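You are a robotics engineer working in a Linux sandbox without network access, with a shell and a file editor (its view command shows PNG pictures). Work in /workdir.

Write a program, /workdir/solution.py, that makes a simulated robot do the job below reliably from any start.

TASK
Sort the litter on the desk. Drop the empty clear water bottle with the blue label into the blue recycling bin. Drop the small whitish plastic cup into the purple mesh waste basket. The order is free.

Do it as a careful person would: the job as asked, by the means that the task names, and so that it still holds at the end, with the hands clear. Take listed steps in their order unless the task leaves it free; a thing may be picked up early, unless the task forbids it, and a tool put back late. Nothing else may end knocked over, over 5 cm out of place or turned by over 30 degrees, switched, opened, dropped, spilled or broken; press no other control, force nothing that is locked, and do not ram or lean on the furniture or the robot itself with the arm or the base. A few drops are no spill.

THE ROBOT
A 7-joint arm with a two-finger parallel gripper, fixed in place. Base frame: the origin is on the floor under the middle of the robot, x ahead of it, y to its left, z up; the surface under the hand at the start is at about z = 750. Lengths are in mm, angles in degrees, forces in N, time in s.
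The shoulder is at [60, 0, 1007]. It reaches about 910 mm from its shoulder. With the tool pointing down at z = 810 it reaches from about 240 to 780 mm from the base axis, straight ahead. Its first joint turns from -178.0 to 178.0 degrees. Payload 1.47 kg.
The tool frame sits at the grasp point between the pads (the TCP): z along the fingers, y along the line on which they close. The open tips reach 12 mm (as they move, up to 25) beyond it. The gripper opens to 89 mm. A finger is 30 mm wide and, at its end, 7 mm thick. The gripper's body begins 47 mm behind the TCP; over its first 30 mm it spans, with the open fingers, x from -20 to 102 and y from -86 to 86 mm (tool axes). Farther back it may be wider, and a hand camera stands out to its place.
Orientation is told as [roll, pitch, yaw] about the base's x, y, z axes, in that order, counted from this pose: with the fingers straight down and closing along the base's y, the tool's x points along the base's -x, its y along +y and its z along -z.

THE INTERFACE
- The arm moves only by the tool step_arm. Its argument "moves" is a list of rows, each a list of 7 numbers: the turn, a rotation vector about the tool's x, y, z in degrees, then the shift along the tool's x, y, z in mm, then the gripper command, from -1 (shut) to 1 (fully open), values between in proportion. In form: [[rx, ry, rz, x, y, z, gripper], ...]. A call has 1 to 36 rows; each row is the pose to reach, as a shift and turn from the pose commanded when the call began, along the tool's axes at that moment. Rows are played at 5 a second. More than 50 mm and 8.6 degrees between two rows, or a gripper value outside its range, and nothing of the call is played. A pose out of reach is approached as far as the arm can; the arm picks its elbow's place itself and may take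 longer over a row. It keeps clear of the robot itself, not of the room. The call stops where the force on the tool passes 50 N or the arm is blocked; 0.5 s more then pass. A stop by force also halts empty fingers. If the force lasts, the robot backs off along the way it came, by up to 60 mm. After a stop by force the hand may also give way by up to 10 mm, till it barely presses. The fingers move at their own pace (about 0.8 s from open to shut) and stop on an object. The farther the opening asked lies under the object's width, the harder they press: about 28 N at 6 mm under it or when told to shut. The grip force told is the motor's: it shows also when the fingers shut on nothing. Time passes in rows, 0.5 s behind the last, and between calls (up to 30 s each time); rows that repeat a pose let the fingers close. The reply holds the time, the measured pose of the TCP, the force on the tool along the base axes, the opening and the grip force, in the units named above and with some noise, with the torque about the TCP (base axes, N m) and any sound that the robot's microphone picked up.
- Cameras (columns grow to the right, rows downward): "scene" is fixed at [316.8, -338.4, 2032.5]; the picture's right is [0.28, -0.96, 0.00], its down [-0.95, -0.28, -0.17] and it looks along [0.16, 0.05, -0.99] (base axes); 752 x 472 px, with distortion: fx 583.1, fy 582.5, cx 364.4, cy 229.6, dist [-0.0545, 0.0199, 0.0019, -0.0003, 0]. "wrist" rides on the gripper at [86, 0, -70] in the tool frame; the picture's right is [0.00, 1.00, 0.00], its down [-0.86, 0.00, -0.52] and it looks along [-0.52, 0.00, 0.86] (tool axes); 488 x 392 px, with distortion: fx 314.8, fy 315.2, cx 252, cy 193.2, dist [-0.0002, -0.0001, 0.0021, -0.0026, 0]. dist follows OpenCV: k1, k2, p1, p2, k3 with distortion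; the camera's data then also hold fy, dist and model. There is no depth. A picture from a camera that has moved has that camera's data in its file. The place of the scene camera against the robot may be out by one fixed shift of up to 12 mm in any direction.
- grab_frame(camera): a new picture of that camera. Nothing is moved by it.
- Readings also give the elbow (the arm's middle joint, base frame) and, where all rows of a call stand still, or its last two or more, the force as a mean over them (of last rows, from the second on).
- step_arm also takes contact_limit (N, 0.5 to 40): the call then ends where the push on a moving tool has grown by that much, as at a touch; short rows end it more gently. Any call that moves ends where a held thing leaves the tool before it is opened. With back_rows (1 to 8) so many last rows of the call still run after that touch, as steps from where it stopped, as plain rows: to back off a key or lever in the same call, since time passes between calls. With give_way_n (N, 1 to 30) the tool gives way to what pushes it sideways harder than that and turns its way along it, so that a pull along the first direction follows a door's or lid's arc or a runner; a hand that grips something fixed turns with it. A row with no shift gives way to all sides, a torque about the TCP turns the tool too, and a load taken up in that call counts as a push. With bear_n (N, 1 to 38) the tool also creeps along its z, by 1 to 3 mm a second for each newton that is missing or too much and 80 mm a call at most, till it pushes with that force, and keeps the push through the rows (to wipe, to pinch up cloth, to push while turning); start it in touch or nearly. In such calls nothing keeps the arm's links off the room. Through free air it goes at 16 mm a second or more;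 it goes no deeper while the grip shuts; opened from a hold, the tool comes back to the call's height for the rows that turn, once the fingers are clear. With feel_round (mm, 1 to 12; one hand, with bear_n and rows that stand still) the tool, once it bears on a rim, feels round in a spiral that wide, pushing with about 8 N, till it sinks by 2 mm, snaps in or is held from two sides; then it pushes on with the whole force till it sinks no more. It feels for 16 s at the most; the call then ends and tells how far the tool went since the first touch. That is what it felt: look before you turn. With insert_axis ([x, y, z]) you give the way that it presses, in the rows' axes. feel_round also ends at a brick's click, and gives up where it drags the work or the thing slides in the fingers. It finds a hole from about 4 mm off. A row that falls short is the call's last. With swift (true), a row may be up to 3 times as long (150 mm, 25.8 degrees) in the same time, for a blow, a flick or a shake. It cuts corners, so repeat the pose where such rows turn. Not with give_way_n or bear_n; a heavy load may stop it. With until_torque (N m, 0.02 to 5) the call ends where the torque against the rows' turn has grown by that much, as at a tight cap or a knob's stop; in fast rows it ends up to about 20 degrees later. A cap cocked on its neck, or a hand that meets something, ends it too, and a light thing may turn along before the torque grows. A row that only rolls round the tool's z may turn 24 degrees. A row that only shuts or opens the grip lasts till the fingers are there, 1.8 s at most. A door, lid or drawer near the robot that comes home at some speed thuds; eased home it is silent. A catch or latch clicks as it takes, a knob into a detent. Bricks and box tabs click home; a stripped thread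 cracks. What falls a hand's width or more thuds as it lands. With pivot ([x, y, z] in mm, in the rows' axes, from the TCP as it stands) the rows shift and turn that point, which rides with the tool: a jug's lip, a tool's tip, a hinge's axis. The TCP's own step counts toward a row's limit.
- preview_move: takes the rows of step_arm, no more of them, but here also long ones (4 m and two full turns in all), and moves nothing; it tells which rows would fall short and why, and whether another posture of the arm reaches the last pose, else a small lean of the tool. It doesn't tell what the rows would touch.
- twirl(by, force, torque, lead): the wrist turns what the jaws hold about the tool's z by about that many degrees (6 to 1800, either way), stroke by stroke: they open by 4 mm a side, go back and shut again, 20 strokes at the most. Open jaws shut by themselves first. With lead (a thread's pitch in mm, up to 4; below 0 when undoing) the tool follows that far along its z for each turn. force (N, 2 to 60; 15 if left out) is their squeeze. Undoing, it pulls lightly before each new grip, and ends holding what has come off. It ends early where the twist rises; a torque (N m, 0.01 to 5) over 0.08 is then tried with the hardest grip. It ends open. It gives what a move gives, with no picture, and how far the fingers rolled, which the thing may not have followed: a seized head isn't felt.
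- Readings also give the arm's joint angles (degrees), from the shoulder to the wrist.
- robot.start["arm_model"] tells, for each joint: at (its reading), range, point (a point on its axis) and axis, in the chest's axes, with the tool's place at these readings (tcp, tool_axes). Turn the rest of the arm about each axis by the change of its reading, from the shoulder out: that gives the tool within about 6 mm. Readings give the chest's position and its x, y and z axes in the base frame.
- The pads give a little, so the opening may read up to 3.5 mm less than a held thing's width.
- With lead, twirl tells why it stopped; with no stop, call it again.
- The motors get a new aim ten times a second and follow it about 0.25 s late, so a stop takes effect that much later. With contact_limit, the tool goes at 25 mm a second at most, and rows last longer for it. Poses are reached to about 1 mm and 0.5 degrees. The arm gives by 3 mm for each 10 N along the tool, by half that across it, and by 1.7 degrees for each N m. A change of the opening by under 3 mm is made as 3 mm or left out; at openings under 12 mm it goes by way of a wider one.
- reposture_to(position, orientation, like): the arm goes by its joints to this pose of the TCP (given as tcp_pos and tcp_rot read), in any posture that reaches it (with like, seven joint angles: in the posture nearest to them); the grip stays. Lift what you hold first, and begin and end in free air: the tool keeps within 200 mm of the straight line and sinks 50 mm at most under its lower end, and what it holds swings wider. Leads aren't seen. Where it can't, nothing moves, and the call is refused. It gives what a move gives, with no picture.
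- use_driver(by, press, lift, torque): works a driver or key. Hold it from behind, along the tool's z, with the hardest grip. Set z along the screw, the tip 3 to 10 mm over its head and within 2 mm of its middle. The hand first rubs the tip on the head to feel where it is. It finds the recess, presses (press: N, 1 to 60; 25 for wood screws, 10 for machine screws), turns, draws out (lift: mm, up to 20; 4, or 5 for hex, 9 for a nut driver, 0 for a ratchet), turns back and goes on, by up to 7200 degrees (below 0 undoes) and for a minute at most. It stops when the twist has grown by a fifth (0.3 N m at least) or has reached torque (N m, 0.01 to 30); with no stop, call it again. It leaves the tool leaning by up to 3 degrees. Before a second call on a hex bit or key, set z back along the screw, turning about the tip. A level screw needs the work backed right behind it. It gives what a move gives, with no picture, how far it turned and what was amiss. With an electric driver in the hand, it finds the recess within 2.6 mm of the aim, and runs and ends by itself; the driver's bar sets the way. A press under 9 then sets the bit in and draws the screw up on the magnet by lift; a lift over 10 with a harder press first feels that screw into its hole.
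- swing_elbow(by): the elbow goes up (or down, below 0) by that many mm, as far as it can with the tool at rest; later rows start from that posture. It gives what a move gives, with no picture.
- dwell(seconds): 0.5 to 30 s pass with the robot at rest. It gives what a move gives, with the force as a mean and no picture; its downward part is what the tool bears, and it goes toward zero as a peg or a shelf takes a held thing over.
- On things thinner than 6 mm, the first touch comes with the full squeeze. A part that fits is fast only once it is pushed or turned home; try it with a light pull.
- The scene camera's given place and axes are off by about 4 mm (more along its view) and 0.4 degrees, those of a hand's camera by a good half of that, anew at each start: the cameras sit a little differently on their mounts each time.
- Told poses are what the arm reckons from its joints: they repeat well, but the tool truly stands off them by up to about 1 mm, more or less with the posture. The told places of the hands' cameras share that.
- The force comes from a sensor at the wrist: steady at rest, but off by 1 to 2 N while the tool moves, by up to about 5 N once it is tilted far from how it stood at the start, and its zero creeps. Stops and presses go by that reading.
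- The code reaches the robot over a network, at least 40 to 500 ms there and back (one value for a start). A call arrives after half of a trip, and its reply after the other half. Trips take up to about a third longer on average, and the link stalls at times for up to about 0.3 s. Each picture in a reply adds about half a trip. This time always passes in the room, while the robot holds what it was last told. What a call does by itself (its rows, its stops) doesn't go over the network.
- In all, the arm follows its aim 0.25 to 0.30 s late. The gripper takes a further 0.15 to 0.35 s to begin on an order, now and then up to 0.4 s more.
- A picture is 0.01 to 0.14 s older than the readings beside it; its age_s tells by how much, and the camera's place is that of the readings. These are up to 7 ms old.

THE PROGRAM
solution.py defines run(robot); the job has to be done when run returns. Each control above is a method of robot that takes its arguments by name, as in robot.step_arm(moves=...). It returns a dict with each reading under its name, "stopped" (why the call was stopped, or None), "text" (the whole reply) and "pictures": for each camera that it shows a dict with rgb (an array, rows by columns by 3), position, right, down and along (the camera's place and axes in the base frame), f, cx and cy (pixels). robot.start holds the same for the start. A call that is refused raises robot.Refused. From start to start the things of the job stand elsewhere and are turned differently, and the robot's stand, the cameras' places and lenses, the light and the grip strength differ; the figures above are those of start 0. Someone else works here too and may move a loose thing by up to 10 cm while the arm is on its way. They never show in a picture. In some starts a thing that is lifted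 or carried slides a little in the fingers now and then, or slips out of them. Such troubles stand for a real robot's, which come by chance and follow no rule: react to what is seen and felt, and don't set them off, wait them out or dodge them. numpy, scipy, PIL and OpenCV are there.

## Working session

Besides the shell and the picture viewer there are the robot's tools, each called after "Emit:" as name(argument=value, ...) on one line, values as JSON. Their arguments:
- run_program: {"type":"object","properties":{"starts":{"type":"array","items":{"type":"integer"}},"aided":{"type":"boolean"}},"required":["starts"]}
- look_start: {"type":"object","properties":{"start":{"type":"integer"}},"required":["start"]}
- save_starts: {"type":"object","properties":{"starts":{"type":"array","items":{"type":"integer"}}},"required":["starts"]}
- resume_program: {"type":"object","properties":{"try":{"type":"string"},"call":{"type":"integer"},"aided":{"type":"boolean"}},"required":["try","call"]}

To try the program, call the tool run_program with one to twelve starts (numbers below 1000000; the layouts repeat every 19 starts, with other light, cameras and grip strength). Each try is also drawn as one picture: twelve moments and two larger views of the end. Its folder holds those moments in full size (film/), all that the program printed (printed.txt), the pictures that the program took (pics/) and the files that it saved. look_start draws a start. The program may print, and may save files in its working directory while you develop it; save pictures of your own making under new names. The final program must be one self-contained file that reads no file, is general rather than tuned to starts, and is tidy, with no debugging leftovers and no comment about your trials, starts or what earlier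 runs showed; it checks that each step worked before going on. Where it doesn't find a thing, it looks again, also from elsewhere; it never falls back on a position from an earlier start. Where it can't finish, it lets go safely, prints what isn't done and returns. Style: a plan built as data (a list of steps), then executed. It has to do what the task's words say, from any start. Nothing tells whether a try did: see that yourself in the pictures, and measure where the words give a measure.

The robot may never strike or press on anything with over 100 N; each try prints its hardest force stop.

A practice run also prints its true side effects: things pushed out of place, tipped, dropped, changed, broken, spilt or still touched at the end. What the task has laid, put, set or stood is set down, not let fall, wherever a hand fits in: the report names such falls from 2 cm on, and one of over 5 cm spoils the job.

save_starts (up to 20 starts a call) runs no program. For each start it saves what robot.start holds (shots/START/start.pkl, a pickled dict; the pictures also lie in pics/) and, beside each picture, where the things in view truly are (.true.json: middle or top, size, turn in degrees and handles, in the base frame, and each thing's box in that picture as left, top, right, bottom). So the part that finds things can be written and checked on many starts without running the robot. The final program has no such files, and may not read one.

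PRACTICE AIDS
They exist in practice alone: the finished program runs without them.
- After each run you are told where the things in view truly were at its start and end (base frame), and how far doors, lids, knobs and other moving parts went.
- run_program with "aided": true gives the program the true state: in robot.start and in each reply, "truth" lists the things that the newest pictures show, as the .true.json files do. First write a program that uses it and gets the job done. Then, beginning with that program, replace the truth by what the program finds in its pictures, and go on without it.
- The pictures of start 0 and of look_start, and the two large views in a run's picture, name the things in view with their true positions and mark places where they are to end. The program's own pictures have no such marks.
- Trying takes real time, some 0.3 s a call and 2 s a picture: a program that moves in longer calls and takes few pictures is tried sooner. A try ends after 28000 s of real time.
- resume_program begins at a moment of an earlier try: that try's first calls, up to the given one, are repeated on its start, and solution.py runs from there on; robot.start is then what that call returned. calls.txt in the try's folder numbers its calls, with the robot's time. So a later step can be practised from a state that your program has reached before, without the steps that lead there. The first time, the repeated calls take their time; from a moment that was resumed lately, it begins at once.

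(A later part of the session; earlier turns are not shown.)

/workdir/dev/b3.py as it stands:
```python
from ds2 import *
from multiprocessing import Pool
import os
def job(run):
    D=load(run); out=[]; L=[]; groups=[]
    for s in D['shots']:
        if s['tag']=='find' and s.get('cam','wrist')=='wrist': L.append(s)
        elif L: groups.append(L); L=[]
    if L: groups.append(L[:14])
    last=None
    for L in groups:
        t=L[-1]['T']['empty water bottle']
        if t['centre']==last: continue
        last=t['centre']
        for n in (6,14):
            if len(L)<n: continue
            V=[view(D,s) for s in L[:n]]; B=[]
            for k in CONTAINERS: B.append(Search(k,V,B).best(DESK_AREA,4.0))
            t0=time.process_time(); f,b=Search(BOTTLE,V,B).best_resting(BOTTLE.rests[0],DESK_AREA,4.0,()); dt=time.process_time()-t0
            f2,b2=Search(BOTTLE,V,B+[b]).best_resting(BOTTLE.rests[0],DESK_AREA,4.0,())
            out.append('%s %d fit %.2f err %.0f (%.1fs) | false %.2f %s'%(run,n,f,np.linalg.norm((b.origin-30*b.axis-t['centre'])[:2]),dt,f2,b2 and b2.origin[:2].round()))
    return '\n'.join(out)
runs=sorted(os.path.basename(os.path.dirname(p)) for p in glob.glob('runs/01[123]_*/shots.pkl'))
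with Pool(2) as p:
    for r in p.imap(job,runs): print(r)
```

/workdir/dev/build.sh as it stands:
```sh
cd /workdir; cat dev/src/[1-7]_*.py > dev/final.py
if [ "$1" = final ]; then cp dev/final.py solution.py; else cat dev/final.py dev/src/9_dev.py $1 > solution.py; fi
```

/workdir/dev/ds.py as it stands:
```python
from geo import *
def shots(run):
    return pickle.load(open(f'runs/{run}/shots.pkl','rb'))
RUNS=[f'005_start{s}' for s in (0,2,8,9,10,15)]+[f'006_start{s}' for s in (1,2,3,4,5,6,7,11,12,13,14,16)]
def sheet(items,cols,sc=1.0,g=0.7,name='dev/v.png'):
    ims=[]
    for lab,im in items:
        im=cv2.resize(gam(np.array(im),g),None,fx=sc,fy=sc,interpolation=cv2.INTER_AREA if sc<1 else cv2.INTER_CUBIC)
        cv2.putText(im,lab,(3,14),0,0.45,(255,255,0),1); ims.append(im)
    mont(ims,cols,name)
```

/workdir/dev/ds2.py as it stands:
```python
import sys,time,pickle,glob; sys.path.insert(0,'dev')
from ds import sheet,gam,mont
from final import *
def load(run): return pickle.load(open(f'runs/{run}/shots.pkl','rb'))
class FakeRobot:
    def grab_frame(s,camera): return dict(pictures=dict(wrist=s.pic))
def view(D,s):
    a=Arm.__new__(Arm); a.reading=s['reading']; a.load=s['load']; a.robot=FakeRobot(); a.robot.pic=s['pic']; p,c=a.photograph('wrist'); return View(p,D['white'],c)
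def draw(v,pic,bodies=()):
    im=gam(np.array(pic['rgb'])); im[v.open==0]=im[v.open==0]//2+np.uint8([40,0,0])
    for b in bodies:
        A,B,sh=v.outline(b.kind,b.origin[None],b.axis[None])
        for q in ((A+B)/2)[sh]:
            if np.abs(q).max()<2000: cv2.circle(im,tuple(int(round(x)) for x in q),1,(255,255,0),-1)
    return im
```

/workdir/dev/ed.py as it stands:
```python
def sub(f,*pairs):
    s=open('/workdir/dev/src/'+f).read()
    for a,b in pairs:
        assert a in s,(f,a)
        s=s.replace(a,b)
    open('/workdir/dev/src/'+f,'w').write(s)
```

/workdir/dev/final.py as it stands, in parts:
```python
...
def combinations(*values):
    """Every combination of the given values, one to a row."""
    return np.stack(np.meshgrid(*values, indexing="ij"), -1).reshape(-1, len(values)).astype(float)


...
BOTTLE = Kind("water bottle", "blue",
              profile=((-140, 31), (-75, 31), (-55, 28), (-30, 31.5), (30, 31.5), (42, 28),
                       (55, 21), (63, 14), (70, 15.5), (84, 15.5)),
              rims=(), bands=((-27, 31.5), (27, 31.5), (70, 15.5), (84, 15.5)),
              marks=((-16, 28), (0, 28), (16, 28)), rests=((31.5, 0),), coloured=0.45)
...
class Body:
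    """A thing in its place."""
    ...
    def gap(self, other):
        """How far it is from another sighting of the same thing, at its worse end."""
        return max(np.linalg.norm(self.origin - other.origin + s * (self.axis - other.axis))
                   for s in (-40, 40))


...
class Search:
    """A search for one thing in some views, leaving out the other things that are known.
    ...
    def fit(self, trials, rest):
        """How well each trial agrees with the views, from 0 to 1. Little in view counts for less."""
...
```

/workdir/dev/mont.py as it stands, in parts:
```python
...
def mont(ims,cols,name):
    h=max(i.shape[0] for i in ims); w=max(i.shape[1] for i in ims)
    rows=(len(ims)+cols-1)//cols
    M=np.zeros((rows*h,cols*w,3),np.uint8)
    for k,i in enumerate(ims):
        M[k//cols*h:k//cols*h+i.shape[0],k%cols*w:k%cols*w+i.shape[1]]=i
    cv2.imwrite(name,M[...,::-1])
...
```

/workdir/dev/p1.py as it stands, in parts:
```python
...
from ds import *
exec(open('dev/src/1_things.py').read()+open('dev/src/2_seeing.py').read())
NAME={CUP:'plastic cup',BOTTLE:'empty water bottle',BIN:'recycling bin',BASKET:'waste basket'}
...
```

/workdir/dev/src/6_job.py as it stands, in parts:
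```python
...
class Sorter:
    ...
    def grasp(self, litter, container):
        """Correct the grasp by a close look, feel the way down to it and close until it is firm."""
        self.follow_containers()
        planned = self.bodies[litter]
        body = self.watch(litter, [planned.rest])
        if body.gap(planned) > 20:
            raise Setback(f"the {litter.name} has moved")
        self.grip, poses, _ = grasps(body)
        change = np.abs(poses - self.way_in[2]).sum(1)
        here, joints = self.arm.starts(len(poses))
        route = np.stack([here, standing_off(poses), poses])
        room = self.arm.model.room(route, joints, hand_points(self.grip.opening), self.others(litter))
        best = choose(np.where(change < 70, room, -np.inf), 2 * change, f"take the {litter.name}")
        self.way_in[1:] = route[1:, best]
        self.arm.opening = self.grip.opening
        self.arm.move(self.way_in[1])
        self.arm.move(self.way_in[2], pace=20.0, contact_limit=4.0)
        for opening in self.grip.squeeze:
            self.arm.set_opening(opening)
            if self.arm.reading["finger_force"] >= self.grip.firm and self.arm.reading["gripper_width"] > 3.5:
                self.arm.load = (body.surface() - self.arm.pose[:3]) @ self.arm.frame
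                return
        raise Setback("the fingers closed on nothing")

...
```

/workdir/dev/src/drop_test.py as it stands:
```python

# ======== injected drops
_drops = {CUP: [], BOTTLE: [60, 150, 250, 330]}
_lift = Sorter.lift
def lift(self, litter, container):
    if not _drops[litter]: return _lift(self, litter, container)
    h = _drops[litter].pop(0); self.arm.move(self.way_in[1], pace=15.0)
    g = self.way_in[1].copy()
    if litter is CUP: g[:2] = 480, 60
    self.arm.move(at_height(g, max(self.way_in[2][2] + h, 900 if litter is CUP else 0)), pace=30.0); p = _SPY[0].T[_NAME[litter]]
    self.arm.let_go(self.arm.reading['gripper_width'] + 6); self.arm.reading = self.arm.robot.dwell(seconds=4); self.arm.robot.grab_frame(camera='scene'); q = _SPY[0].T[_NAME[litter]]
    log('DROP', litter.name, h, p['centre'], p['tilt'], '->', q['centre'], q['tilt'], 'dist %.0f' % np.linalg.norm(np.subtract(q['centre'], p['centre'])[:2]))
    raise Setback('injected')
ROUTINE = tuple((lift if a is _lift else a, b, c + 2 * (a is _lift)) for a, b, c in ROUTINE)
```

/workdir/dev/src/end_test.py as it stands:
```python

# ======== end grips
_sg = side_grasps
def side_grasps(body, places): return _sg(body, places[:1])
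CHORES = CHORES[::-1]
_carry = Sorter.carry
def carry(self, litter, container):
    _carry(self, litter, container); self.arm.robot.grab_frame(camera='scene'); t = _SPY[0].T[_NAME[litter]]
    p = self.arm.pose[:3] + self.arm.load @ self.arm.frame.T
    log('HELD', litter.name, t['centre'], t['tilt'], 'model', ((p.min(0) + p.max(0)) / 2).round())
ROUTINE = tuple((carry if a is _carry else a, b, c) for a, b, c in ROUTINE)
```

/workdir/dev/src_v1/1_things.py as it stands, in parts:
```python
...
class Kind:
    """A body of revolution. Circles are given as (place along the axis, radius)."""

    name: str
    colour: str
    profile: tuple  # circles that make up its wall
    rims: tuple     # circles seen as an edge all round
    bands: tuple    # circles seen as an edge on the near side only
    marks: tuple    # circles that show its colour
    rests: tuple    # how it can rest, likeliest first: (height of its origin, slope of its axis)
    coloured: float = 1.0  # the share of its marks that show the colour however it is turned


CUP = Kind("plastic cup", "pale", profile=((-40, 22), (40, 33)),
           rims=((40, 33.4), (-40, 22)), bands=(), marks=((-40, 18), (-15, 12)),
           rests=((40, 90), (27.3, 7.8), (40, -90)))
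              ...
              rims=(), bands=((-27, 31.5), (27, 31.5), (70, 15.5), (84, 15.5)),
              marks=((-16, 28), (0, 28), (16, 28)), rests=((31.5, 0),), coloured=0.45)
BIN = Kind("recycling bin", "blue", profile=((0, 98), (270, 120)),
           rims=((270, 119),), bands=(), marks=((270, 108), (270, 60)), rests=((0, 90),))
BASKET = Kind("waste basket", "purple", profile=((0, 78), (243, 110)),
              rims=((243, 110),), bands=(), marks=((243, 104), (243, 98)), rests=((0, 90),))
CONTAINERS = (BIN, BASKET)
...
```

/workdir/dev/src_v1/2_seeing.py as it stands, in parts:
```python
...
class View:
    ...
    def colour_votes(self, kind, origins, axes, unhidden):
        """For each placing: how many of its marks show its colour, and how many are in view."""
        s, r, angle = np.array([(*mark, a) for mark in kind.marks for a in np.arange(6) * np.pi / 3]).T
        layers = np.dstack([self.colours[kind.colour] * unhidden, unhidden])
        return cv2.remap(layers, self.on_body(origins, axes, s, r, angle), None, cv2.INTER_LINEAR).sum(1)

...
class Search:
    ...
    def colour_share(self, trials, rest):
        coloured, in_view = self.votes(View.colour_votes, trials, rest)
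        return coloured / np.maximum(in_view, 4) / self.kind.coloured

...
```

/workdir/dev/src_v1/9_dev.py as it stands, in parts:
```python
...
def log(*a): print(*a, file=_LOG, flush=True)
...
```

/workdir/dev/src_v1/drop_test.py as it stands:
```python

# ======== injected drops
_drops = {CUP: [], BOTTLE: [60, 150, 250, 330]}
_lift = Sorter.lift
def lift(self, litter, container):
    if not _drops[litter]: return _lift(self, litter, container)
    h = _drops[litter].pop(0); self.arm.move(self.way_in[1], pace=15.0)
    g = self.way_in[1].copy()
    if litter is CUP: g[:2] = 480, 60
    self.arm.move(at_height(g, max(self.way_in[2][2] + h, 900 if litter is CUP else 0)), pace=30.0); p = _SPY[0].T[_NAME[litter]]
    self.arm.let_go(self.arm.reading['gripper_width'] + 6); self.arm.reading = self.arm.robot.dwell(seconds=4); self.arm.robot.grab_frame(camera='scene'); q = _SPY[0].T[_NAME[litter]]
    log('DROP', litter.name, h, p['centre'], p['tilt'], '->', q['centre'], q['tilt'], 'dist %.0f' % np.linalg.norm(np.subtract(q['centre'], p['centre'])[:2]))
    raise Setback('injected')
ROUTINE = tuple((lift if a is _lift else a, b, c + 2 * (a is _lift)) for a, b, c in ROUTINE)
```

```bash
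cd /workdir; grep -A7 -m1 "way" runs/015_start6/log.txt | cut -c1-170;  grep -A9 -m1 "way" runs/015_start13/log.txt | cut -c1-170; cat > dev/b1.py <<'E'
from ds2 import *
ims=[]
for run in ('015_start6','015_start13'):
    D=load(run); s=[s for s in D['shots'] if s['cam']=='wrist' and s['tag']=='grasp'][0]; ims.append((run,s['pic']['rgb']))
sheet(ims,2)
E
python3 dev/b1.py
```

```text
    way [[691.0, 269.0, 1130.0, 20.0, 0.0, -23.0], [691.0, 269.0, 836.0, 0.0, 0.0, -23.0], [691.0, 269.0, 784.0, -0.0, 0.0, -23.0]]
== grasp
    see recycling bin 90 1 fit 0.82 ([459.0, -24.0], 0) err [-7.0, 8.0] tilt 0 0.0s
    see waste basket 90 1 fit 0.84 ([515.0, -420.0], 0) err [-11.0, 3.0] tilt 0 0.0s
    see water bottle 0 1 fit 0.37 ([530.0, 269.0], 180) err [-50.0, -0.0] tilt 90 0.5s
    see water bottle 0 1 fit 0.36 ([531.0, 268.0], 180) err [-49.0, -1.0] tilt 90 0.5s
SETBACK grasp the water bottle has moved ([610.0, 269.0, 781.0], 89.0, 90)
== back_off
    way [[738.0, 223.0, 1130.0, 26.0, 0.0, -18.0], [738.0, 223.0, 836.0, 4.0, 0.0, -18.0], [738.0, 223.0, 784.0, -0.0, 0.0, -18.0]]
== grasp
    see recycling bin 90 1 fit 0.81 ([613.0, -153.0], 0) err [3.0, -3.0] tilt 0 0.0s
    see waste basket 90 1 fit 0.86 ([577.0, -515.0], 0) err [6.0, -5.0] tilt 0 0.0s
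    see water bottle 0 1 fit 0.32 ([567.0, 225.0], 178) err [-63.0, 6.0] tilt 90 0.4s
    see water bottle 0 1 fit 0.32 ([567.0, 225.0], 178) err [-63.0, 6.0] tilt 90 0.4s
SETBACK grasp the water bottle has moved ([660.0, 219.0, 781.0], 89.0, 90)
== back_off
25 step 30.9 [737, 222, 836] J [19, 56, -1, 55, 1, 65, 18] F [0.1, 0.1, -0.1] w 88.8 f 0.1
26 step 33.6 [737, 222, 1130] J [19, 31, -1, 57, 1, 66, 18] F [-0.2, -0.3, 0.6] w 88.8 f 0.1
```

View /workdir/dev/v.png

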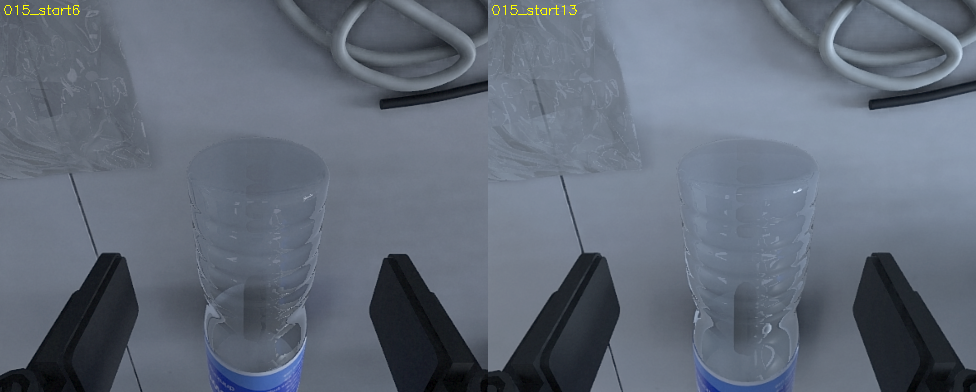

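```bash
cd /workdir; for P in "-12, 10" "-12, 20" "-80, -12, 20"; do sed -i -E "s/side_grasps\(body, \(-?[0-9]+, [-0-9, ]+\)\)/side_grasps(body, ($P))/" dev/src/4_choice.py; sh dev/build.sh; echo $P; OMP_NUM_THREADS=1 python3 dev/k2.py b-touch; done
```

```text
-12, 10
b-touch 30 grasp 6.0 drop 6.0 time 0.3 max 1.0
-12, 20
b-touch 30 grasp 6.0 drop 6.0 time 0.3 max 0.9
-80, -12, 20
b-touch 30 grasp 23.0 drop 23.0 time 0.8 max 1.2
```

```bash
cd /workdir; sed -i -E "s/side_grasps\(body, \(-?[0-9]+, [-0-9, ]+\)\)/side_grasps(body, (-80, -12, 10))/" dev/src/4_choice.py; sed -i 's/CHORES = CHORES\[::-1\]/CHORES = CHORES[1:]/' dev/src/end_test.py; sh dev/build.sh dev/src/end_test.py
```

```text
(no output)
```

Emit:
run_program(starts=[6,13,8], aided=true)

```text
start 6: the program ran to its end; ended at 63 s after 43 calls; force stops 0; side effects: none; picture: runs/016_start6/film.png
truly, at the start (base frame, mm): empty water bottle middle [610.0, 269.0, 781.0], turned 89.0 degrees; recycling bin middle [466.0, -32.0, 885.0], turned -141.0 degrees; plastic cup middle [383.0, 273.0, 790.0], turned 42.0 degrees; waste basket middle [526.0, -423.0, 872.0], turned -62.0 degrees
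truly, at the end (base frame, mm): empty water bottle middle [496.0, -37.0, 862.0], turned 11.0 degrees; recycling bin middle [466.0, -32.0, 885.0], turned -141.0 degrees; plastic cup middle [383.0, 273.0, 790.0], turned 42.0 degrees; waste basket middle [526.0, -423.0, 872.0], turned -62.0 degrees
truly, parts that move: small power strip switch turns from -12 (shut) to 12 (open) degrees: 12 at the start, 12 to 12 on the way, 12 at the end
Done: dropped the water bottle into the recycling bin.

start 13: the program ran to its end; ended at 61 s after 43 calls; force stops 0; side effects: none; picture: runs/016_start13/film.png
truly, at the start (base frame, mm): empty water bottle middle [660.0, 219.0, 781.0], turned 89.0 degrees; recycling bin middle [610.0, -150.0, 885.0], turned -90.0 degrees; plastic cup middle [421.0, 80.0, 790.0], turned 172.0 degrees; waste basket middle [571.0, -510.0, 872.0], turned -103.0 degrees
truly, at the end (base frame, mm): empty water bottle middle [576.0, -180.0, 867.0], turned 1.0 degrees; recycling bin middle [610.0, -150.0, 885.0], turned -90.0 degrees; plastic cup middle [421.0, 80.0, 790.0], turned 172.0 degrees; waste basket middle [571.0, -510.0, 872.0], turned -103.0 degrees
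truly, parts that move: small power strip switch turns from -12 (shut) to 12 (open) degrees: 12 at the start, 12 to 12 on the way, 12 at the end; fan rotor turns from 0 (shut) to 360 (open) degrees: -0 at the start, -0 to -0 on the way, -0 at the end; fan head turns from -6 (shut) to 35 (open) degrees: -0.3 at the start, -0.3 to -0.3 on the way, -0.3 at the end
Done: dropped the water bottle into the recycling bin.

start 8: the program ran to its end; ended at 146 s after 106 calls; force stops 0; side effects: none; picture: runs/016_start8/film.png
truly, at the start (base frame, mm): empty water bottle middle [660.0, 169.0, 781.0], turned 89.0 degrees; recycling bin middle [610.0, -200.0, 885.0], turned -90.0 degrees; plastic cup middle [349.0, -91.0, 790.0], turned -156.0 degrees; waste basket middle [548.0, -574.0, 872.0], turned 1.0 degrees
truly, at the end (base frame, mm): empty water bottle middle [595.0, -196.0, 868.0], turned -6.0 degrees; recycling bin middle [610.0, -200.0, 885.0], turned -90.0 degrees; plastic cup middle [349.0, -91.0, 790.0], turned -156.0 degrees; waste basket middle [548.0, -574.0, 872.0], turned 1.0 degrees
truly, parts that move: small power strip switch turns from -12 (shut) to 12 (open) degrees: 12 at the start, 12 to 12 on the way, 12 at the end; fan rotor turns from 0 (shut) to 360 (open) degrees: -0 at the start, -0 to -0 on the way, -0 at the end; fan head turns from -6 (shut) to 35 (open) degrees: -0.3 at the start, -0.3 to -0.3 on the way, -0.3 at the end
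grasp (water bottle): the water bottle has moved
grasp (water bottle): the water bottle has moved
grasp (water bottle): the water bottle has moved
grasp (water bottle): the water bottle has moved
grasp (water bottle): the water bottle has moved
Done: dropped the water bottle into the recycling bin.
```

```bash
cd /workdir; for s in 6 13 8; do grep -E "see water|HELD|CHOSE" runs/016_start$s/log.txt | cut -c1-140 | head -12;  grep -A3 "== lift" runs/016_start$s/log.txt | cut -c1-150; done
```

```text
    see water bottle 0 6 fit 0.45 ([581.0, 268.0], 180) err [1.0, -1.0] tilt 90 1.0s
    see water bottle 0 1 fit 0.54 ([581.0, 268.0], 180) err [1.0, -1.0] tilt 90 0.2s
    see water bottle 0 1 fit 0.54 ([581.0, 268.0], 180) err [1.0, -1.0] tilt 90 0.2s
    CHOSE take the water bottle room 63 cost 17
    see water bottle 0 1 fit 0.75 ([573.0, 268.0], 180) err [-7.0, -1.0] tilt 90 0.8s
    see water bottle 0 1 fit 0.75 ([573.0, 268.0], 180) err [-7.0, -1.0] tilt 90 0.7s
    CHOSE take the water bottle room 61 cost 18
    CHOSE reach into the recycling bin room 51 cost -1
HELD water bottle [461.0, -31.0, 1182.0] 160 model [ 464.  -32. 1177.]
    CHOSE reach into the recycling bin room 51 cost -1
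== lift
29 step 39.5 [654, 267, 834] J [24, 43, 0, 77, 0, 60, 24] F [-0.1, 0.2, 0.0] w 58.5 f 7.2
30 step 42.2 [660, 270, 1130] J [24, 29, 0, 55, 0, 81, 24] F [-0.1, -0.2, 0.0] w 58.5 f 7.2
== carry
    see water bottle 0 6 fit 0.49 ([630.0, 225.0], -179) err [0.0, 7.0] tilt 90 1.1s
    see water bottle 0 1 fit 0.54 ([627.0, 224.0], 180) err [-3.0, 5.0] tilt 90 0.2s
    see water bottle 0 1 fit 0.54 ([628.0, 223.0], 180) err [-2.0, 4.0] tilt 90 0.2s
    CHOSE take the water bottle room 100 cost 17
    see water bottle 0 1 fit 0.66 ([609.0, 220.0], 180) err [-21.0, 1.0] tilt 90 0.8s
    see water bottle 0 1 fit 0.66 ([610.0, 220.0], 180) err [-20.0, 1.0] tilt 90 0.8s
    CHOSE take the water bottle room 100 cost 42
    CHOSE reach into the recycling bin room 51 cost -1
HELD water bottle [609.0, -147.0, 1196.0] 160 model [ 609. -147. 1178.]
    CHOSE reach into the recycling bin room 51 cost -1
== lift
29 step 38.1 [690, 220, 835] J [19, 47, 1, 70, 0, 63, 19] F [-0.1, 0.0, -0.5] w 58.1 f 5.0
30 step 40.9 [708, 223, 1131] J [18, 31, 1, 54, -1, 75, 19] F [-0.3, -0.1, 0.1] w 58.1 f 5.3
== carry
    see water bottle 0 6 fit 0.47 ([630.0, 170.0], 180) err [0.0, 1.0] tilt 90 1.0s
    see water bottle 0 1 fit 0.54 ([629.0, 170.0], 180) err [-1.0, 1.0] tilt 90 0.2s
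    see water bottle 0 1 fit 0.51 ([629.0, 170.0], 180) err [-1.0, 1.0] tilt 90 0.2s
    CHOSE take the water bottle room 100 cost 17
    see water bottle 0 1 fit 0.46 ([578.0, 171.0], 180) err [-52.0, 2.0] tilt 90 0.7s
    see water bottle 0 1 fit 0.44 ([609.0, 170.0], 180) err [-21.0, 1.0] tilt 90 0.7s
    see water bottle 0 1 fit 0.45 ([579.0, 170.0], 180) err [-51.0, 1.0] tilt 90 0.8s
    see water bottle 0 1 fit 0.47 ([578.0, 171.0], 180) err [-52.0, 2.0] tilt 90 0.8s
    see water bottle 0 1 fit 0.55 ([630.0, 170.0], 180) err [0.0, 1.0] tilt 90 0.6s
    see water bottle 0 1 fit 0.53 ([630.0, 169.0], 180) err [-0.0, 0.0] tilt 90 0.6s
    CHOSE take the water bottle room 100 cost 17
    see water bottle 0 1 fit 0.47 ([581.0, 170.0], 180) err [-49.0, 1.0] tilt 90 0.7s
== lift
92 step 120.2 [698, 170, 834] J [15, 46, 0, 72, 1, 62, 14] F [0.0, -0.2, -0.4] w 58.5 f 6.1
93 step 123.0 [710, 171, 1130] J [15, 29, -1, 57, 0, 76, 15] F [0.5, -0.3, -0.6] w 58.5 f 6.7
== carry
```

```bash
cd /workdir; cat > dev/b7.py <<'E'
from ds2 import *
ims=[]
for run,k in (('016_start6',0),('016_start13',0),('016_start8',0),('012_start5',-1),('012_start2',-1),('012_start11',-1)):
    D=load(run); s=[s for s in D['shots'] if s['cam']=='wrist' and s['tag']=='grasp'][k]; v=view(D,s); c=s['T']['empty water bottle']['centre']
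    S=Search(BOTTLE,[v]); xs=np.arange(-60,21,4); F=[]
    for x in xs: F.append(S.fit(combinations([c[0]-30+x],c[1]+np.arange(-4,5),np.arange(177,182)),(31.5,0)).max())
    print(run,' '.join('%d'%(100*f) for f in F))
    ims.append(draw(v,s['pic'],[Body(BOTTLE,np.array([c[0]-30,c[1],781.5]),np.array([-1,0.01,0]))]))
print(xs); mont(ims,3,'dev/v.png')
E
python3 dev/b7.py
```

```text
016_start6 42 44 46 52 45 52 51 51 53 58 66 57 61 71 61 65 52 40 33 27 18
016_start13 46 47 51 54 49 46 55 42 41 45 62 50 54 51 47 49 38 28 20 19 15
016_start8 38 37 43 39 38 30 46 33 31 32 39 35 40 38 39 38 31 25 18 15 11
012_start5 23 23 28 36 36 30 32 29 26 33 42 48 52 51 58 58 62 45 42 39 22
012_start2 24 30 40 39 40 41 35 34 43 43 49 60 58 58 64 71 69 63 50 45 34
012_start11 21 26 34 37 36 32 29 30 32 36 44 50 54 53 59 60 61 48 42 39 22
[-60 -56 -52 -48 -44 -40 -36 -32 -28 -24 -20 -16 -12  -8  -4   0   4   8
  12  16  20]
```

View /workdir/dev/v.png

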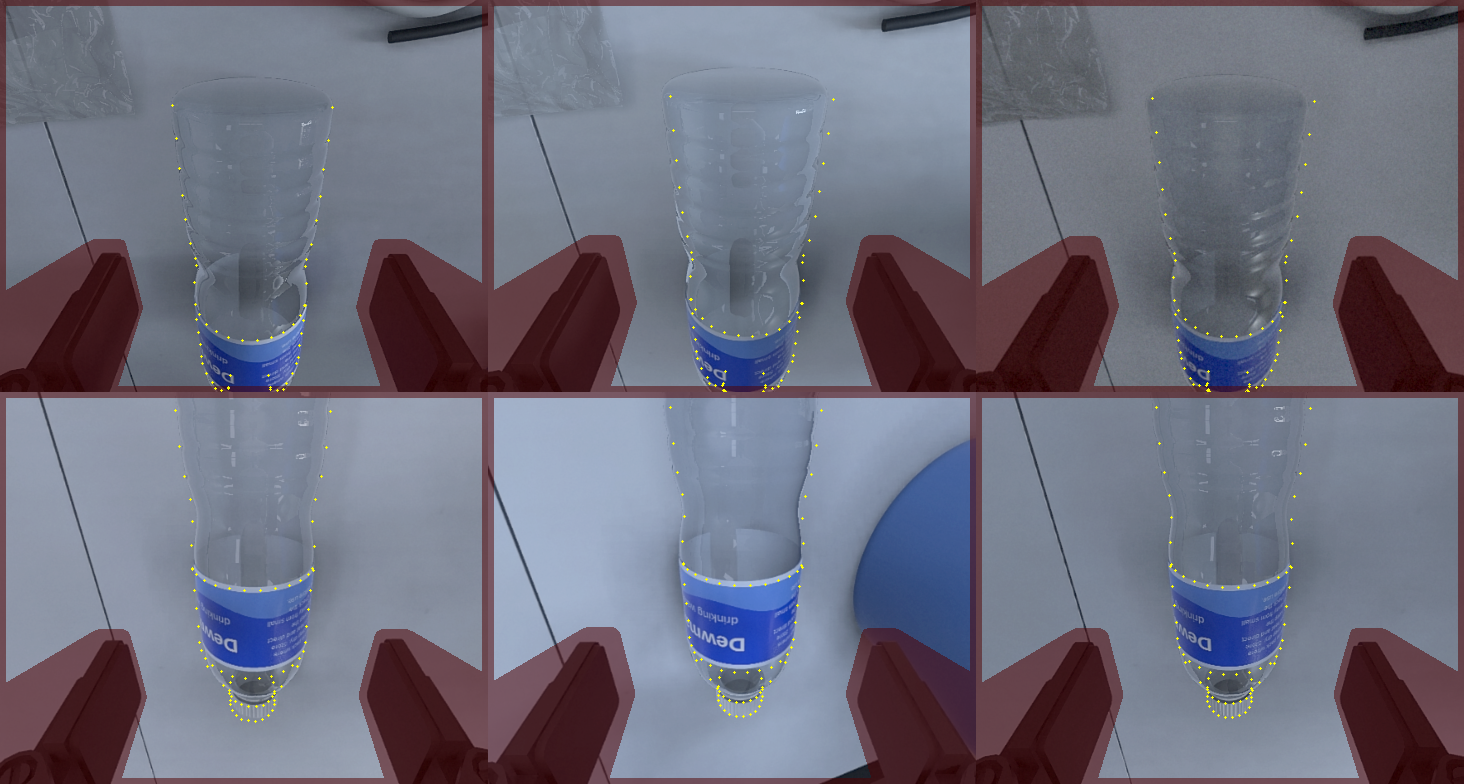

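```bash
cd /workdir; python3 - <<'E'
import sys; sys.path.insert(0,'/workdir/dev')
from ed import sub
sub('2_seeing.py',("np.maximum(in_view, 4) / self.kind.coloured","np.maximum(in_view, 3 * len(self.kind.marks)) / self.kind.coloured"))
sub('4_choice.py',("(-80, -12, 10)","(-70, -12, 10)"))
sub('6_job.py',("body.gap(planned) > 20","body.gap(planned) > 25"))
E
sh dev/build.sh dev/src/end_test.py; python3 dev/b7.py;  OMP_NUM_THREADS=1 python3 dev/k2.py b-touch
```

```text
016_start6 42 44 46 52 45 52 51 51 53 58 66 57 61 71 61 65 52 40 33 27 18
016_start13 46 47 51 54 49 46 55 42 41 45 62 50 54 51 47 49 38 28 20 19 15
016_start8 38 37 43 39 38 30 46 33 31 32 39 35 40 38 39 38 31 25 18 15 11
012_start5 23 23 28 36 36 30 32 29 26 33 42 48 52 51 58 58 62 45 42 39 22
012_start2 24 30 40 39 40 41 35 34 43 43 49 60 58 58 64 71 69 63 50 45 34
012_start11 21 26 34 37 36 32 29 30 32 36 44 50 54 53 59 60 61 48 42 39 22
[-60 -56 -52 -48 -44 -40 -36 -32 -28 -24 -20 -16 -12  -8  -4   0   4   8
  12  16  20]
b-touch 30 grasp 23.0 drop 23.0 time 0.8 max 1.2
```

```bash
cd /workdir; python3 - <<'E'
import sys; sys.path.insert(0,'/workdir/dev')
from ed import sub
sub('2_seeing.py',("np.maximum(in_view, 3 * len(self.kind.marks)) / self.kind.coloured","np.maximum(in_view, 4) / self.kind.coloured"),
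("""        s, r, angle = np.array([(*mark, a) for mark in kind.marks for a in np.arange(6) * np.pi / 3]).T
""","""        s, r, angle = np.array([(s, r, angle) for s, r, spread in kind.marks
                                for angle in np.radians(np.linspace(-spread, spread, 6))]).T
"""))
sub('1_things.py',("marks: tuple    # circles that show its colour","marks: tuple    # arcs that show its colour: a circle, and how far round from the near side"),
("marks=((-40, 18), (-15, 12))","marks=((-40, 18, 150), (-15, 12, 150))"),
("marks=((-16, 28), (0, 28), (16, 28))","marks=((-16, 30, 65), (0, 30, 65), (16, 30, 65))"),
("marks=((270, 108), (270, 60))","marks=((270, 108, 150), (270, 60, 150))"),
("marks=((243, 104), (243, 98))","marks=((243, 104, 150), (243, 98, 150))"))
E
sh dev/build.sh dev/src/end_test.py; python3 dev/b7.py; sed -i "s/^M=.*/M={'m':BOTTLE.marks,'w':tuple((s,29,75) for s in (-16,0,16))}/" dev/b2.py; python3 dev/b2.py | awk '{printf "%s %s %s/%s; ", $2, $(NF-4), $(NF-2), $NF}'; echo;  OMP_NUM_THREADS=1 python3 dev/b3.py | awk '{printf "%s %s/%s; ", $2,$4,$10}'
```

```text
016_start6 13 27 32 40 32 52 49 51 52 61 66 58 63 74 62 65 61 50 41 41 31
016_start13 21 27 36 34 32 45 55 54 48 63 66 58 64 73 64 61 57 47 36 33 29
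016_start8 10 18 26 25 23 33 46 41 35 48 47 43 49 56 53 47 46 37 32 27 23
012_start5 5 5 5 7 7 9 17 21 20 25 42 48 52 51 58 58 62 48 42 39 28
012_start2 6 7 8 9 13 16 32 27 35 36 49 60 58 58 64 71 69 63 50 45 36
012_start11 5 6 6 7 10 12 22 22 25 31 44 50 54 53 59 60 61 48 42 39 27
[-60 -56 -52 -48 -44 -40 -36 -32 -28 -24 -20 -16 -12  -8  -4   0   4   8
  12  16  20]
find 0.47 1.76/1.62; approach 0.53 1.70/1.70; grasp 0.59 1.73/1.85; find 0.47 1.12/1.04; find 0.43 1.90/1.74; approach 0.49 1.89/1.80; grasp 0.54 1.34/1.48; find 0.46 1.11/1.13; approach 0.52 1.10/1.07; grasp 0.54 1.23/1.09; find 0.23 0.88/0.86; find 0.43 1.79/1.72; approach 0.58 1.46/1.37; grasp 0.55 1.48/1.41; find 0.45 0.86/0.81; approach 0.51 1.37/1.31; grasp 0.60 1.11/1.07; find 0.46 1.18/1.08; approach 0.55 1.37/1.36; grasp 0.63 1.47/1.47; find 0.45 2.14/1.84; approach 0.55 1.86/1.85; grasp 0.54 1.80/1.36; find 0.43 1.34/1.14; approach 0.46 1.11/1.11; grasp 0.60 0.99/0.88; find 0.18 1.99/1.84; approach 0.21 0.00/0.00; grasp 0.41 1.74/1.58; find 0.40 2.18/2.08; approach 0.61 2.22/2.22; grasp 0.70 1.86/1.98; find 0.50 2.06/1.83; approach 0.55 2.11/2.01; grasp 0.59 1.60/1.51; 
6 0.38/0.00; 6 0.49/0.00; 6 0.46/0.00; 6 0.47/0.00; 6 0.46/0.00; 6 0.47/0.00; 6 0.44/0.00; 6 0.49/0.00; 6 0.50/0.00; 6 0.50/0.00; 6 0.45/0.00; 6 0.46/0.00; 14 0.52/0.00; 6 0.46/0.00; 6 0.45/0.00; 6 0.43/0.00; 6 0.34/0.00; 6 0.48/0.00; 6 0.48/0.00; 14 0.53/0.00; 6 0.45/0.00; 6 0.46/0.00; 6 0.23/0.00; 14 0.36/0.00; 
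```

```bash
cd /workdir; sed -i 's/^_drops = .*/_drops = {CUP: [], BOTTLE: [60, 150, 250]}\nCHORES = CHORES[::-1]/' dev/src/drop_test.py; sed -i 's/^CHORES = CHORES\[::-1\]//' dev/src/drop_test.py; sh dev/build.sh dev/src/drop_test.py; cat > dev/end.py <<'E'
import sys,glob,subprocess
for f in sorted(glob.glob(f'runs/{sys.argv[1]}_*/log.txt')):
    print(f.split('/')[1])
    for l in open(f):
        if l.startswith(('DROP','SETBACK','HELD')) and 'injected' not in l or 'CHOSE take' in l and int(l.split('room ')[1].split()[0])<25 or 'stopped' in l or 'crack' in l: print('   ',l.strip()[:210])
E
```

```text
(no output)
```

Emit:
run_program(starts=[0,3,7,9,16], aided=true)

```text
start 0: the program ran to its end; ended at 303 s after 224 calls; force stops 0; side effects: none; picture: runs/017_start0/film.png
truly, at the start (base frame, mm): empty water bottle middle [660.0, 169.0, 781.0], turned 89.0 degrees; recycling bin middle [610.0, -200.0, 885.0], turned -90.0 degrees; plastic cup middle [442.0, 0.0, 790.0], turned 134.0 degrees; waste basket middle [531.0, -640.0, 872.0], turned 84.0 degrees
truly, at the end (base frame, mm): empty water bottle middle [682.0, -69.0, 781.0], turned 91.0 degrees; recycling bin middle [610.0, -200.0, 885.0], turned -90.0 degrees; plastic cup middle [575.0, -656.0, 794.0], turned 23.0 degrees; waste basket middle [531.0, -640.0, 872.0], turned 84.0 degrees
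truly, parts that move: small power strip switch turns from -12 (shut) to 12 (open) degrees: 12 at the start, 12 to 12 on the way, 12 at the end; fan rotor turns from 0 (shut) to 360 (open) degrees: -0 at the start, -0 to -0 on the way, -0 at the end; fan head turns from -6 (shut) to 35 (open) degrees: -0.3 at the start, -0.3 to -0.3 on the way, -0.3 at the end; fan speed dial turns from 0 (shut) to 90 (open) degrees: 0 at the start, 0 to 0 on the way, 0 at the end; fan clip lever turns from 0 (shut) to 26 (open) degrees: -0 at the start, -0 to -0 on the way, -0 at the end
grasp (plastic cup): the plastic cup has moved
lift (water bottle): injected
lift (water bottle): injected
approach (water bottle): no room to take the water bottle
approach (water bottle): no room to take the water bottle
approach (water bottle): no room to take the water bottle
approach (water bottle): no room to take the water bottle
approach (water bottle): no room to take the water bottle
Done: dropped the plastic cup into the waste basket.
NOT DONE: could not get the water bottle into the recycling bin.

start 3: the program ran to its end; ended at 706 s after 288 calls; force stops 0; side effects: none; picture: runs/017_start3/film.png
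truly, at the start (base frame, mm): empty water bottle middle [610.0, 269.0, 781.0], turned 89.0 degrees; recycling bin middle [497.0, -164.0, 885.0], turned 78.0 degrees; plastic cup middle [397.0, 249.0, 790.0], turned 104.0 degrees; waste basket middle [527.0, -464.0, 872.0], turned -69.0 degrees
truly, at the end (base frame, mm): empty water bottle middle [511.0, -161.0, 851.0], turned -48.0 degrees; recycling bin middle [497.0, -164.0, 885.0], turned 78.0 degrees; plastic cup middle [771.0, -297.0, 779.0], turned -57.0 degrees; waste basket middle [527.0, -464.0, 872.0], turned -69.0 degrees
truly, parts that move: small power strip switch turns from -12 (shut) to 12 (open) degrees: 12 at the start, 12 to 12 on the way, 12 at the end; fan rotor turns from 0 (shut) to 360 (open) degrees: -0 at the start, -0 to -0 on the way, -0 at the end; fan head turns from -6 (shut) to 35 (open) degrees: -0.3 at the start, -0.3 to -0.3 on the way, -0.3 at the end; fan speed dial turns from 0 (shut) to 90 (open) degrees: 0 at the start, 0 to 0 on the way, 0 at the end; fan clip lever turns from 0 (shut) to 26 (open) degrees: -0 at the start, -0 to -0 on the way, -0 at the end; mini computer power button slides from 0 (shut) to 2 (open) mm: -0 at the start, -0 to -0 on the way, -0 at the end
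carry (plastic cup): it slipped out of the fingers
confirm (plastic cup): the plastic cup is not in the waste basket
approach (plastic cup): no room to take the plastic cup
approach (plastic cup): no room to take the plastic cup
approach (plastic cup): no room to take the plastic cup
approach (plastic cup): no room to take the plastic cup
approach (plastic cup): no room to take the plastic cup
lift (water bottle): injected
lift (water bottle): injected
lift (water bottle): injected
NOT DONE: could not get the plastic cup into the waste basket.
Done: dropped the water bottle into the recycling bin.

start 7: the program ran to its end; ended at 269 s after 200 calls; force stops 0; side effects: none; picture: runs/017_start7/film.png
truly, at the start (base frame, mm): empty water bottle middle [710.0, 169.0, 781.0], turned 89.0 degrees; recycling bin middle [626.0, -200.0, 885.0], turned -91.0 degrees; plastic cup middle [450.0, 58.0, 790.0], turned 159.0 degrees; waste basket middle [622.0, -595.0, 872.0], turned 127.0 degrees
truly, at the end (base frame, mm): empty water bottle middle [637.0, -202.0, 850.0], turned -115.0 degrees; recycling bin middle [626.0, -200.0, 885.0], turned -91.0 degrees; plastic cup middle [622.0, -617.0, 783.0], turned 111.0 degrees; waste basket middle [622.0, -595.0, 872.0], turned 127.0 degrees
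truly, parts that move: fan rotor turns from 0 (shut) to 360 (open) degrees: -0 at the start, -0 to -0 on the way, -0 at the end; fan head turns from -6 (shut) to 35 (open) degrees: -0.3 at the start, -0.3 to -0.3 on the way, -0.3 at the end; fan speed dial turns from 0 (shut) to 90 (open) degrees: 0 at the start, 0 to 0 on the way, 0 at the end; fan clip lever turns from 0 (shut) to 26 (open) degrees: -0 at the start, -0 to -0 on the way, -0 at the end; small power strip switch turns from -12 (shut) to 12 (open) degrees: 12 at the start, 12 to 12 on the way, 12 at the end
grasp (plastic cup): the plastic cup has moved
lift (water bottle): injected
lift (water bottle): injected
lift (water bottle): injected
Done: dropped the plastic cup into the waste basket.
Done: dropped the water bottle into the recycling bin.

start 9: the program ran to its end; ended at 315 s after 247 calls; force stops 0; side effects: none; picture: runs/017_start9/film.png
truly, at the start (base frame, mm): empty water bottle middle [710.0, 169.0, 781.0], turned 89.0 degrees; recycling bin middle [660.0, -200.0, 885.0], turned -90.0 degrees; plastic cup middle [466.0, -168.0, 790.0], turned -160.0 degrees; waste basket middle [620.0, -627.0, 872.0], turned 143.0 degrees
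truly, at the end (base frame, mm): empty water bottle middle [744.0, -84.0, 781.0], turned 72.0 degrees; recycling bin middle [660.0, -200.0, 885.0], turned -90.0 degrees; plastic cup middle [616.0, -671.0, 794.0], turned -78.0 degrees; waste basket middle [620.0, -627.0, 872.0], turned 143.0 degrees
truly, parts that move: fan rotor turns from 0 (shut) to 360 (open) degrees: -0 at the start, -0 to -0 on the way, -0 at the end; fan head turns from -6 (shut) to 35 (open) degrees: -0.3 at the start, -0.3 to -0.3 on the way, -0.3 at the end; fan speed dial turns from 0 (shut) to 90 (open) degrees: 0 at the start, 0 to 0 on the way, 0 at the end; fan clip lever turns from 0 (shut) to 26 (open) degrees: -0 at the start, -0 to -0 on the way, -0 at the end; small power strip switch turns from -12 (shut) to 12 (open) degrees: 12 at the start, 12 to 12 on the way, 12 at the end
lift (water bottle): injected
lift (water bottle): injected
lift (water bottle): injected
approach (water bottle): no room to take the water bottle
approach (water bottle): no room to take the water bottle
approach (water bottle): no room to take the water bottle
approach (water bottle): no room to take the water bottle
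approach (water bottle): no room to take the water bottle
Done: dropped the plastic cup into the waste basket.
NOT DONE: could not get the water bottle into the recycling bin.

start 16: the program ran to its end; ended at 568 s after 327 calls; force stops 0; side effects: none; picture: runs/017_start16/film.png
truly, at the start (base frame, mm): empty water bottle middle [610.0, 219.0, 781.0], turned 89.0 degrees; recycling bin middle [540.0, -71.0, 885.0], turned -175.0 degrees; plastic cup middle [335.0, -84.0, 790.0], turned -149.0 degrees; waste basket middle [464.0, -353.0, 872.0], turned 73.0 degrees
truly, at the end (base frame, mm): empty water bottle middle [689.0, -74.0, 783.0], turned -148.0 degrees; recycling bin middle [540.0, -71.0, 885.0], turned -175.0 degrees; plastic cup middle [477.0, -398.0, 794.0], turned -109.0 degrees; waste basket middle [464.0, -353.0, 872.0], turned 73.0 degrees
truly, parts that move: fan rotor turns from 0 (shut) to 360 (open) degrees: -0 at the start, -0 to -0 on the way, -0 at the end; fan head turns from -6 (shut) to 35 (open) degrees: -0.3 at the start, -0.3 to -0.3 on the way, -0.3 at the end; fan speed dial turns from 0 (shut) to 90 (open) degrees: 0 at the start, 0 to 0 on the way, 0 at the end; fan clip lever turns from 0 (shut) to 26 (open) degrees: -0 at the start, -0 to -0 on the way, -0 at the end; small power strip switch turns from -12 (shut) to 12 (open) degrees: 12 at the start, 12 to 12 on the way, 12 at the end; modem power button slides from 0 (shut) to 2 (open) mm: -0 at the start, -0 to -0 on the way, -0 at the end
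lift (water bottle): injected
lift (water bottle): injected
lift (water bottle): injected
approach (water bottle): no room to take the water bottle
approach (water bottle): no room to take the water bottle
approach (water bottle): no room to take the water bottle
approach (water bottle): no room to take the water bottle
approach (water bottle): no room to take the water bottle
Done: dropped the plastic cup into the waste basket.
NOT DONE: could not get the water bottle into the recycling bin.
```

```bash
cd /workdir; python3 dev/end.py 017
```

```text
017_start0
    SETBACK grasp the plastic cup has moved ([497.0, -34.0, 790.0], 134.0, 0)
    DROP water bottle 60 [660.0, 171.0, 840.0] 90 -> [676.0, 101.0, 781.0] 90 dist 72
    DROP water bottle 150 [675.0, 103.0, 932.0] 90 -> [682.0, -69.0, 781.0] 90 dist 172
    SETBACK approach no room to take the water bottle ([682.0, -69.0, 781.0], 91.0, 90)
    SETBACK approach no room to take the water bottle ([682.0, -69.0, 781.0], 91.0, 90)
    SETBACK approach no room to take the water bottle ([682.0, -69.0, 781.0], 91.0, 90)
    SETBACK approach no room to take the water bottle ([682.0, -69.0, 781.0], 91.0, 90)
    SETBACK approach no room to take the water bottle ([682.0, -69.0, 781.0], 91.0, 90)
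017_start16
    DROP water bottle 60 [610.0, 218.0, 840.0] 90 -> [624.0, 55.0, 781.0] 90 dist 164
    CHOSE take the water bottle room 20 cost 25
    CHOSE take the water bottle room 18 cost 14
    DROP water bottle 150 [639.0, 71.0, 925.0] 98 -> [710.0, 37.0, 784.0] 93 dist 79
    CHOSE take the water bottle room 19 cost 15
    CHOSE take the water bottle room 14 cost 16
    DROP water bottle 250 [715.0, 53.0, 1036.0] 100 -> [689.0, -74.0, 783.0] 92 dist 130
    SETBACK approach no room to take the water bottle ([689.0, -74.0, 783.0], -148.0, 92)
    SETBACK approach no room to take the water bottle ([689.0, -74.0, 783.0], -148.0, 92)
    SETBACK approach no room to take the water bottle ([689.0, -74.0, 783.0], -148.0, 92)
    SETBACK approach no room to take the water bottle ([689.0, -74.0, 783.0], -148.0, 92)
    SETBACK approach no room to take the water bottle ([689.0, -74.0, 783.0], -148.0, 92)
017_start3
    33 step 56.2 [584, -42, 1151] J [10, 0, -16, 90, 5, 76, -17] F [0.1, -0.1, -0.1] w 4.1 f 0.1 heard: thud stopped in row 14: the held thing left the tool; the commanded pose is now the measured one
    SETBACK carry it slipped out of the fingers ([767.0, -291.0, 779.0], -57.0, 83)
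    SETBACK confirm the plastic cup is not in the waste basket ([771.0, -297.0, 779.0], -57.0, 83)
    SETBACK approach no room to take the plastic cup ([771.0, -297.0, 779.0], -57.0, 83)
    SETBACK approach no room to take the plastic cup ([771.0, -297.0, 779.0], -57.0, 83)
    SETBACK approach no room to take the plastic cup ([771.0, -297.0, 779.0], -57.0, 83)
    SETBACK approach no room to take the plastic cup ([771.0, -297.0, 779.0], -57.0, 83)
    SETBACK approach no room to take the plastic cup ([771.0, -297.0, 779.0], -57.0, 83)
    DROP water bottle 60 [611.0, 269.0, 841.0] 90 -> [616.0, 299.0, 781.0] 90 dist 30
    DROP water bottle 150 [616.0, 299.0, 930.0] 90 -> [637.0, 338.0, 781.0] 90 dist 44
    DROP water bottle 250 [637.0, 337.0, 1030.0] 90 -> [643.0, 275.0, 781.0] 90 dist 62
017_start7
    SETBACK grasp the plastic cup has moved ([423.0, 14.0, 790.0], 161.0, 0)
    DROP water bottle 60 [711.0, 170.0, 839.0] 90 -> [722.0, 170.0, 781.0] 90 dist 11
    DROP water bottle 150 [722.0, 171.0, 931.0] 90 -> [724.0, 233.0, 781.0] 90 dist 62
    DROP water bottle 250 [725.0, 236.0, 1033.0] 96 -> [769.0, 258.0, 781.0] 90 dist 49
017_start9
    DROP water bottle 60 [710.0, 169.0, 840.0] 90 -> [712.0, 87.0, 781.0] 90 dist 82
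    DROP water bottle 150 [712.0, 87.0, 931.0] 90 -> [716.0, 203.0, 781.0] 90 dist 116
    DROP water bottle 250 [717.0, 204.0, 1030.0] 93 -> [744.0, -84.0, 781.0] 90 dist 289
    SETBACK approach no room to take the water bottle ([744.0, -84.0, 781.0], 72.0, 90)
    SETBACK approach no room to take the water bottle ([744.0, -84.0, 781.0], 72.0, 90)
    SETBACK approach no room to take the water bottle ([744.0, -84.0, 781.0], 72.0, 90)
    SETBACK approach no room to take the water bottle ([744.0, -84.0, 781.0], 72.0, 90)
    SETBACK approach no room to take the water bottle ([744.0, -84.0, 781.0], 72.0, 90)
```

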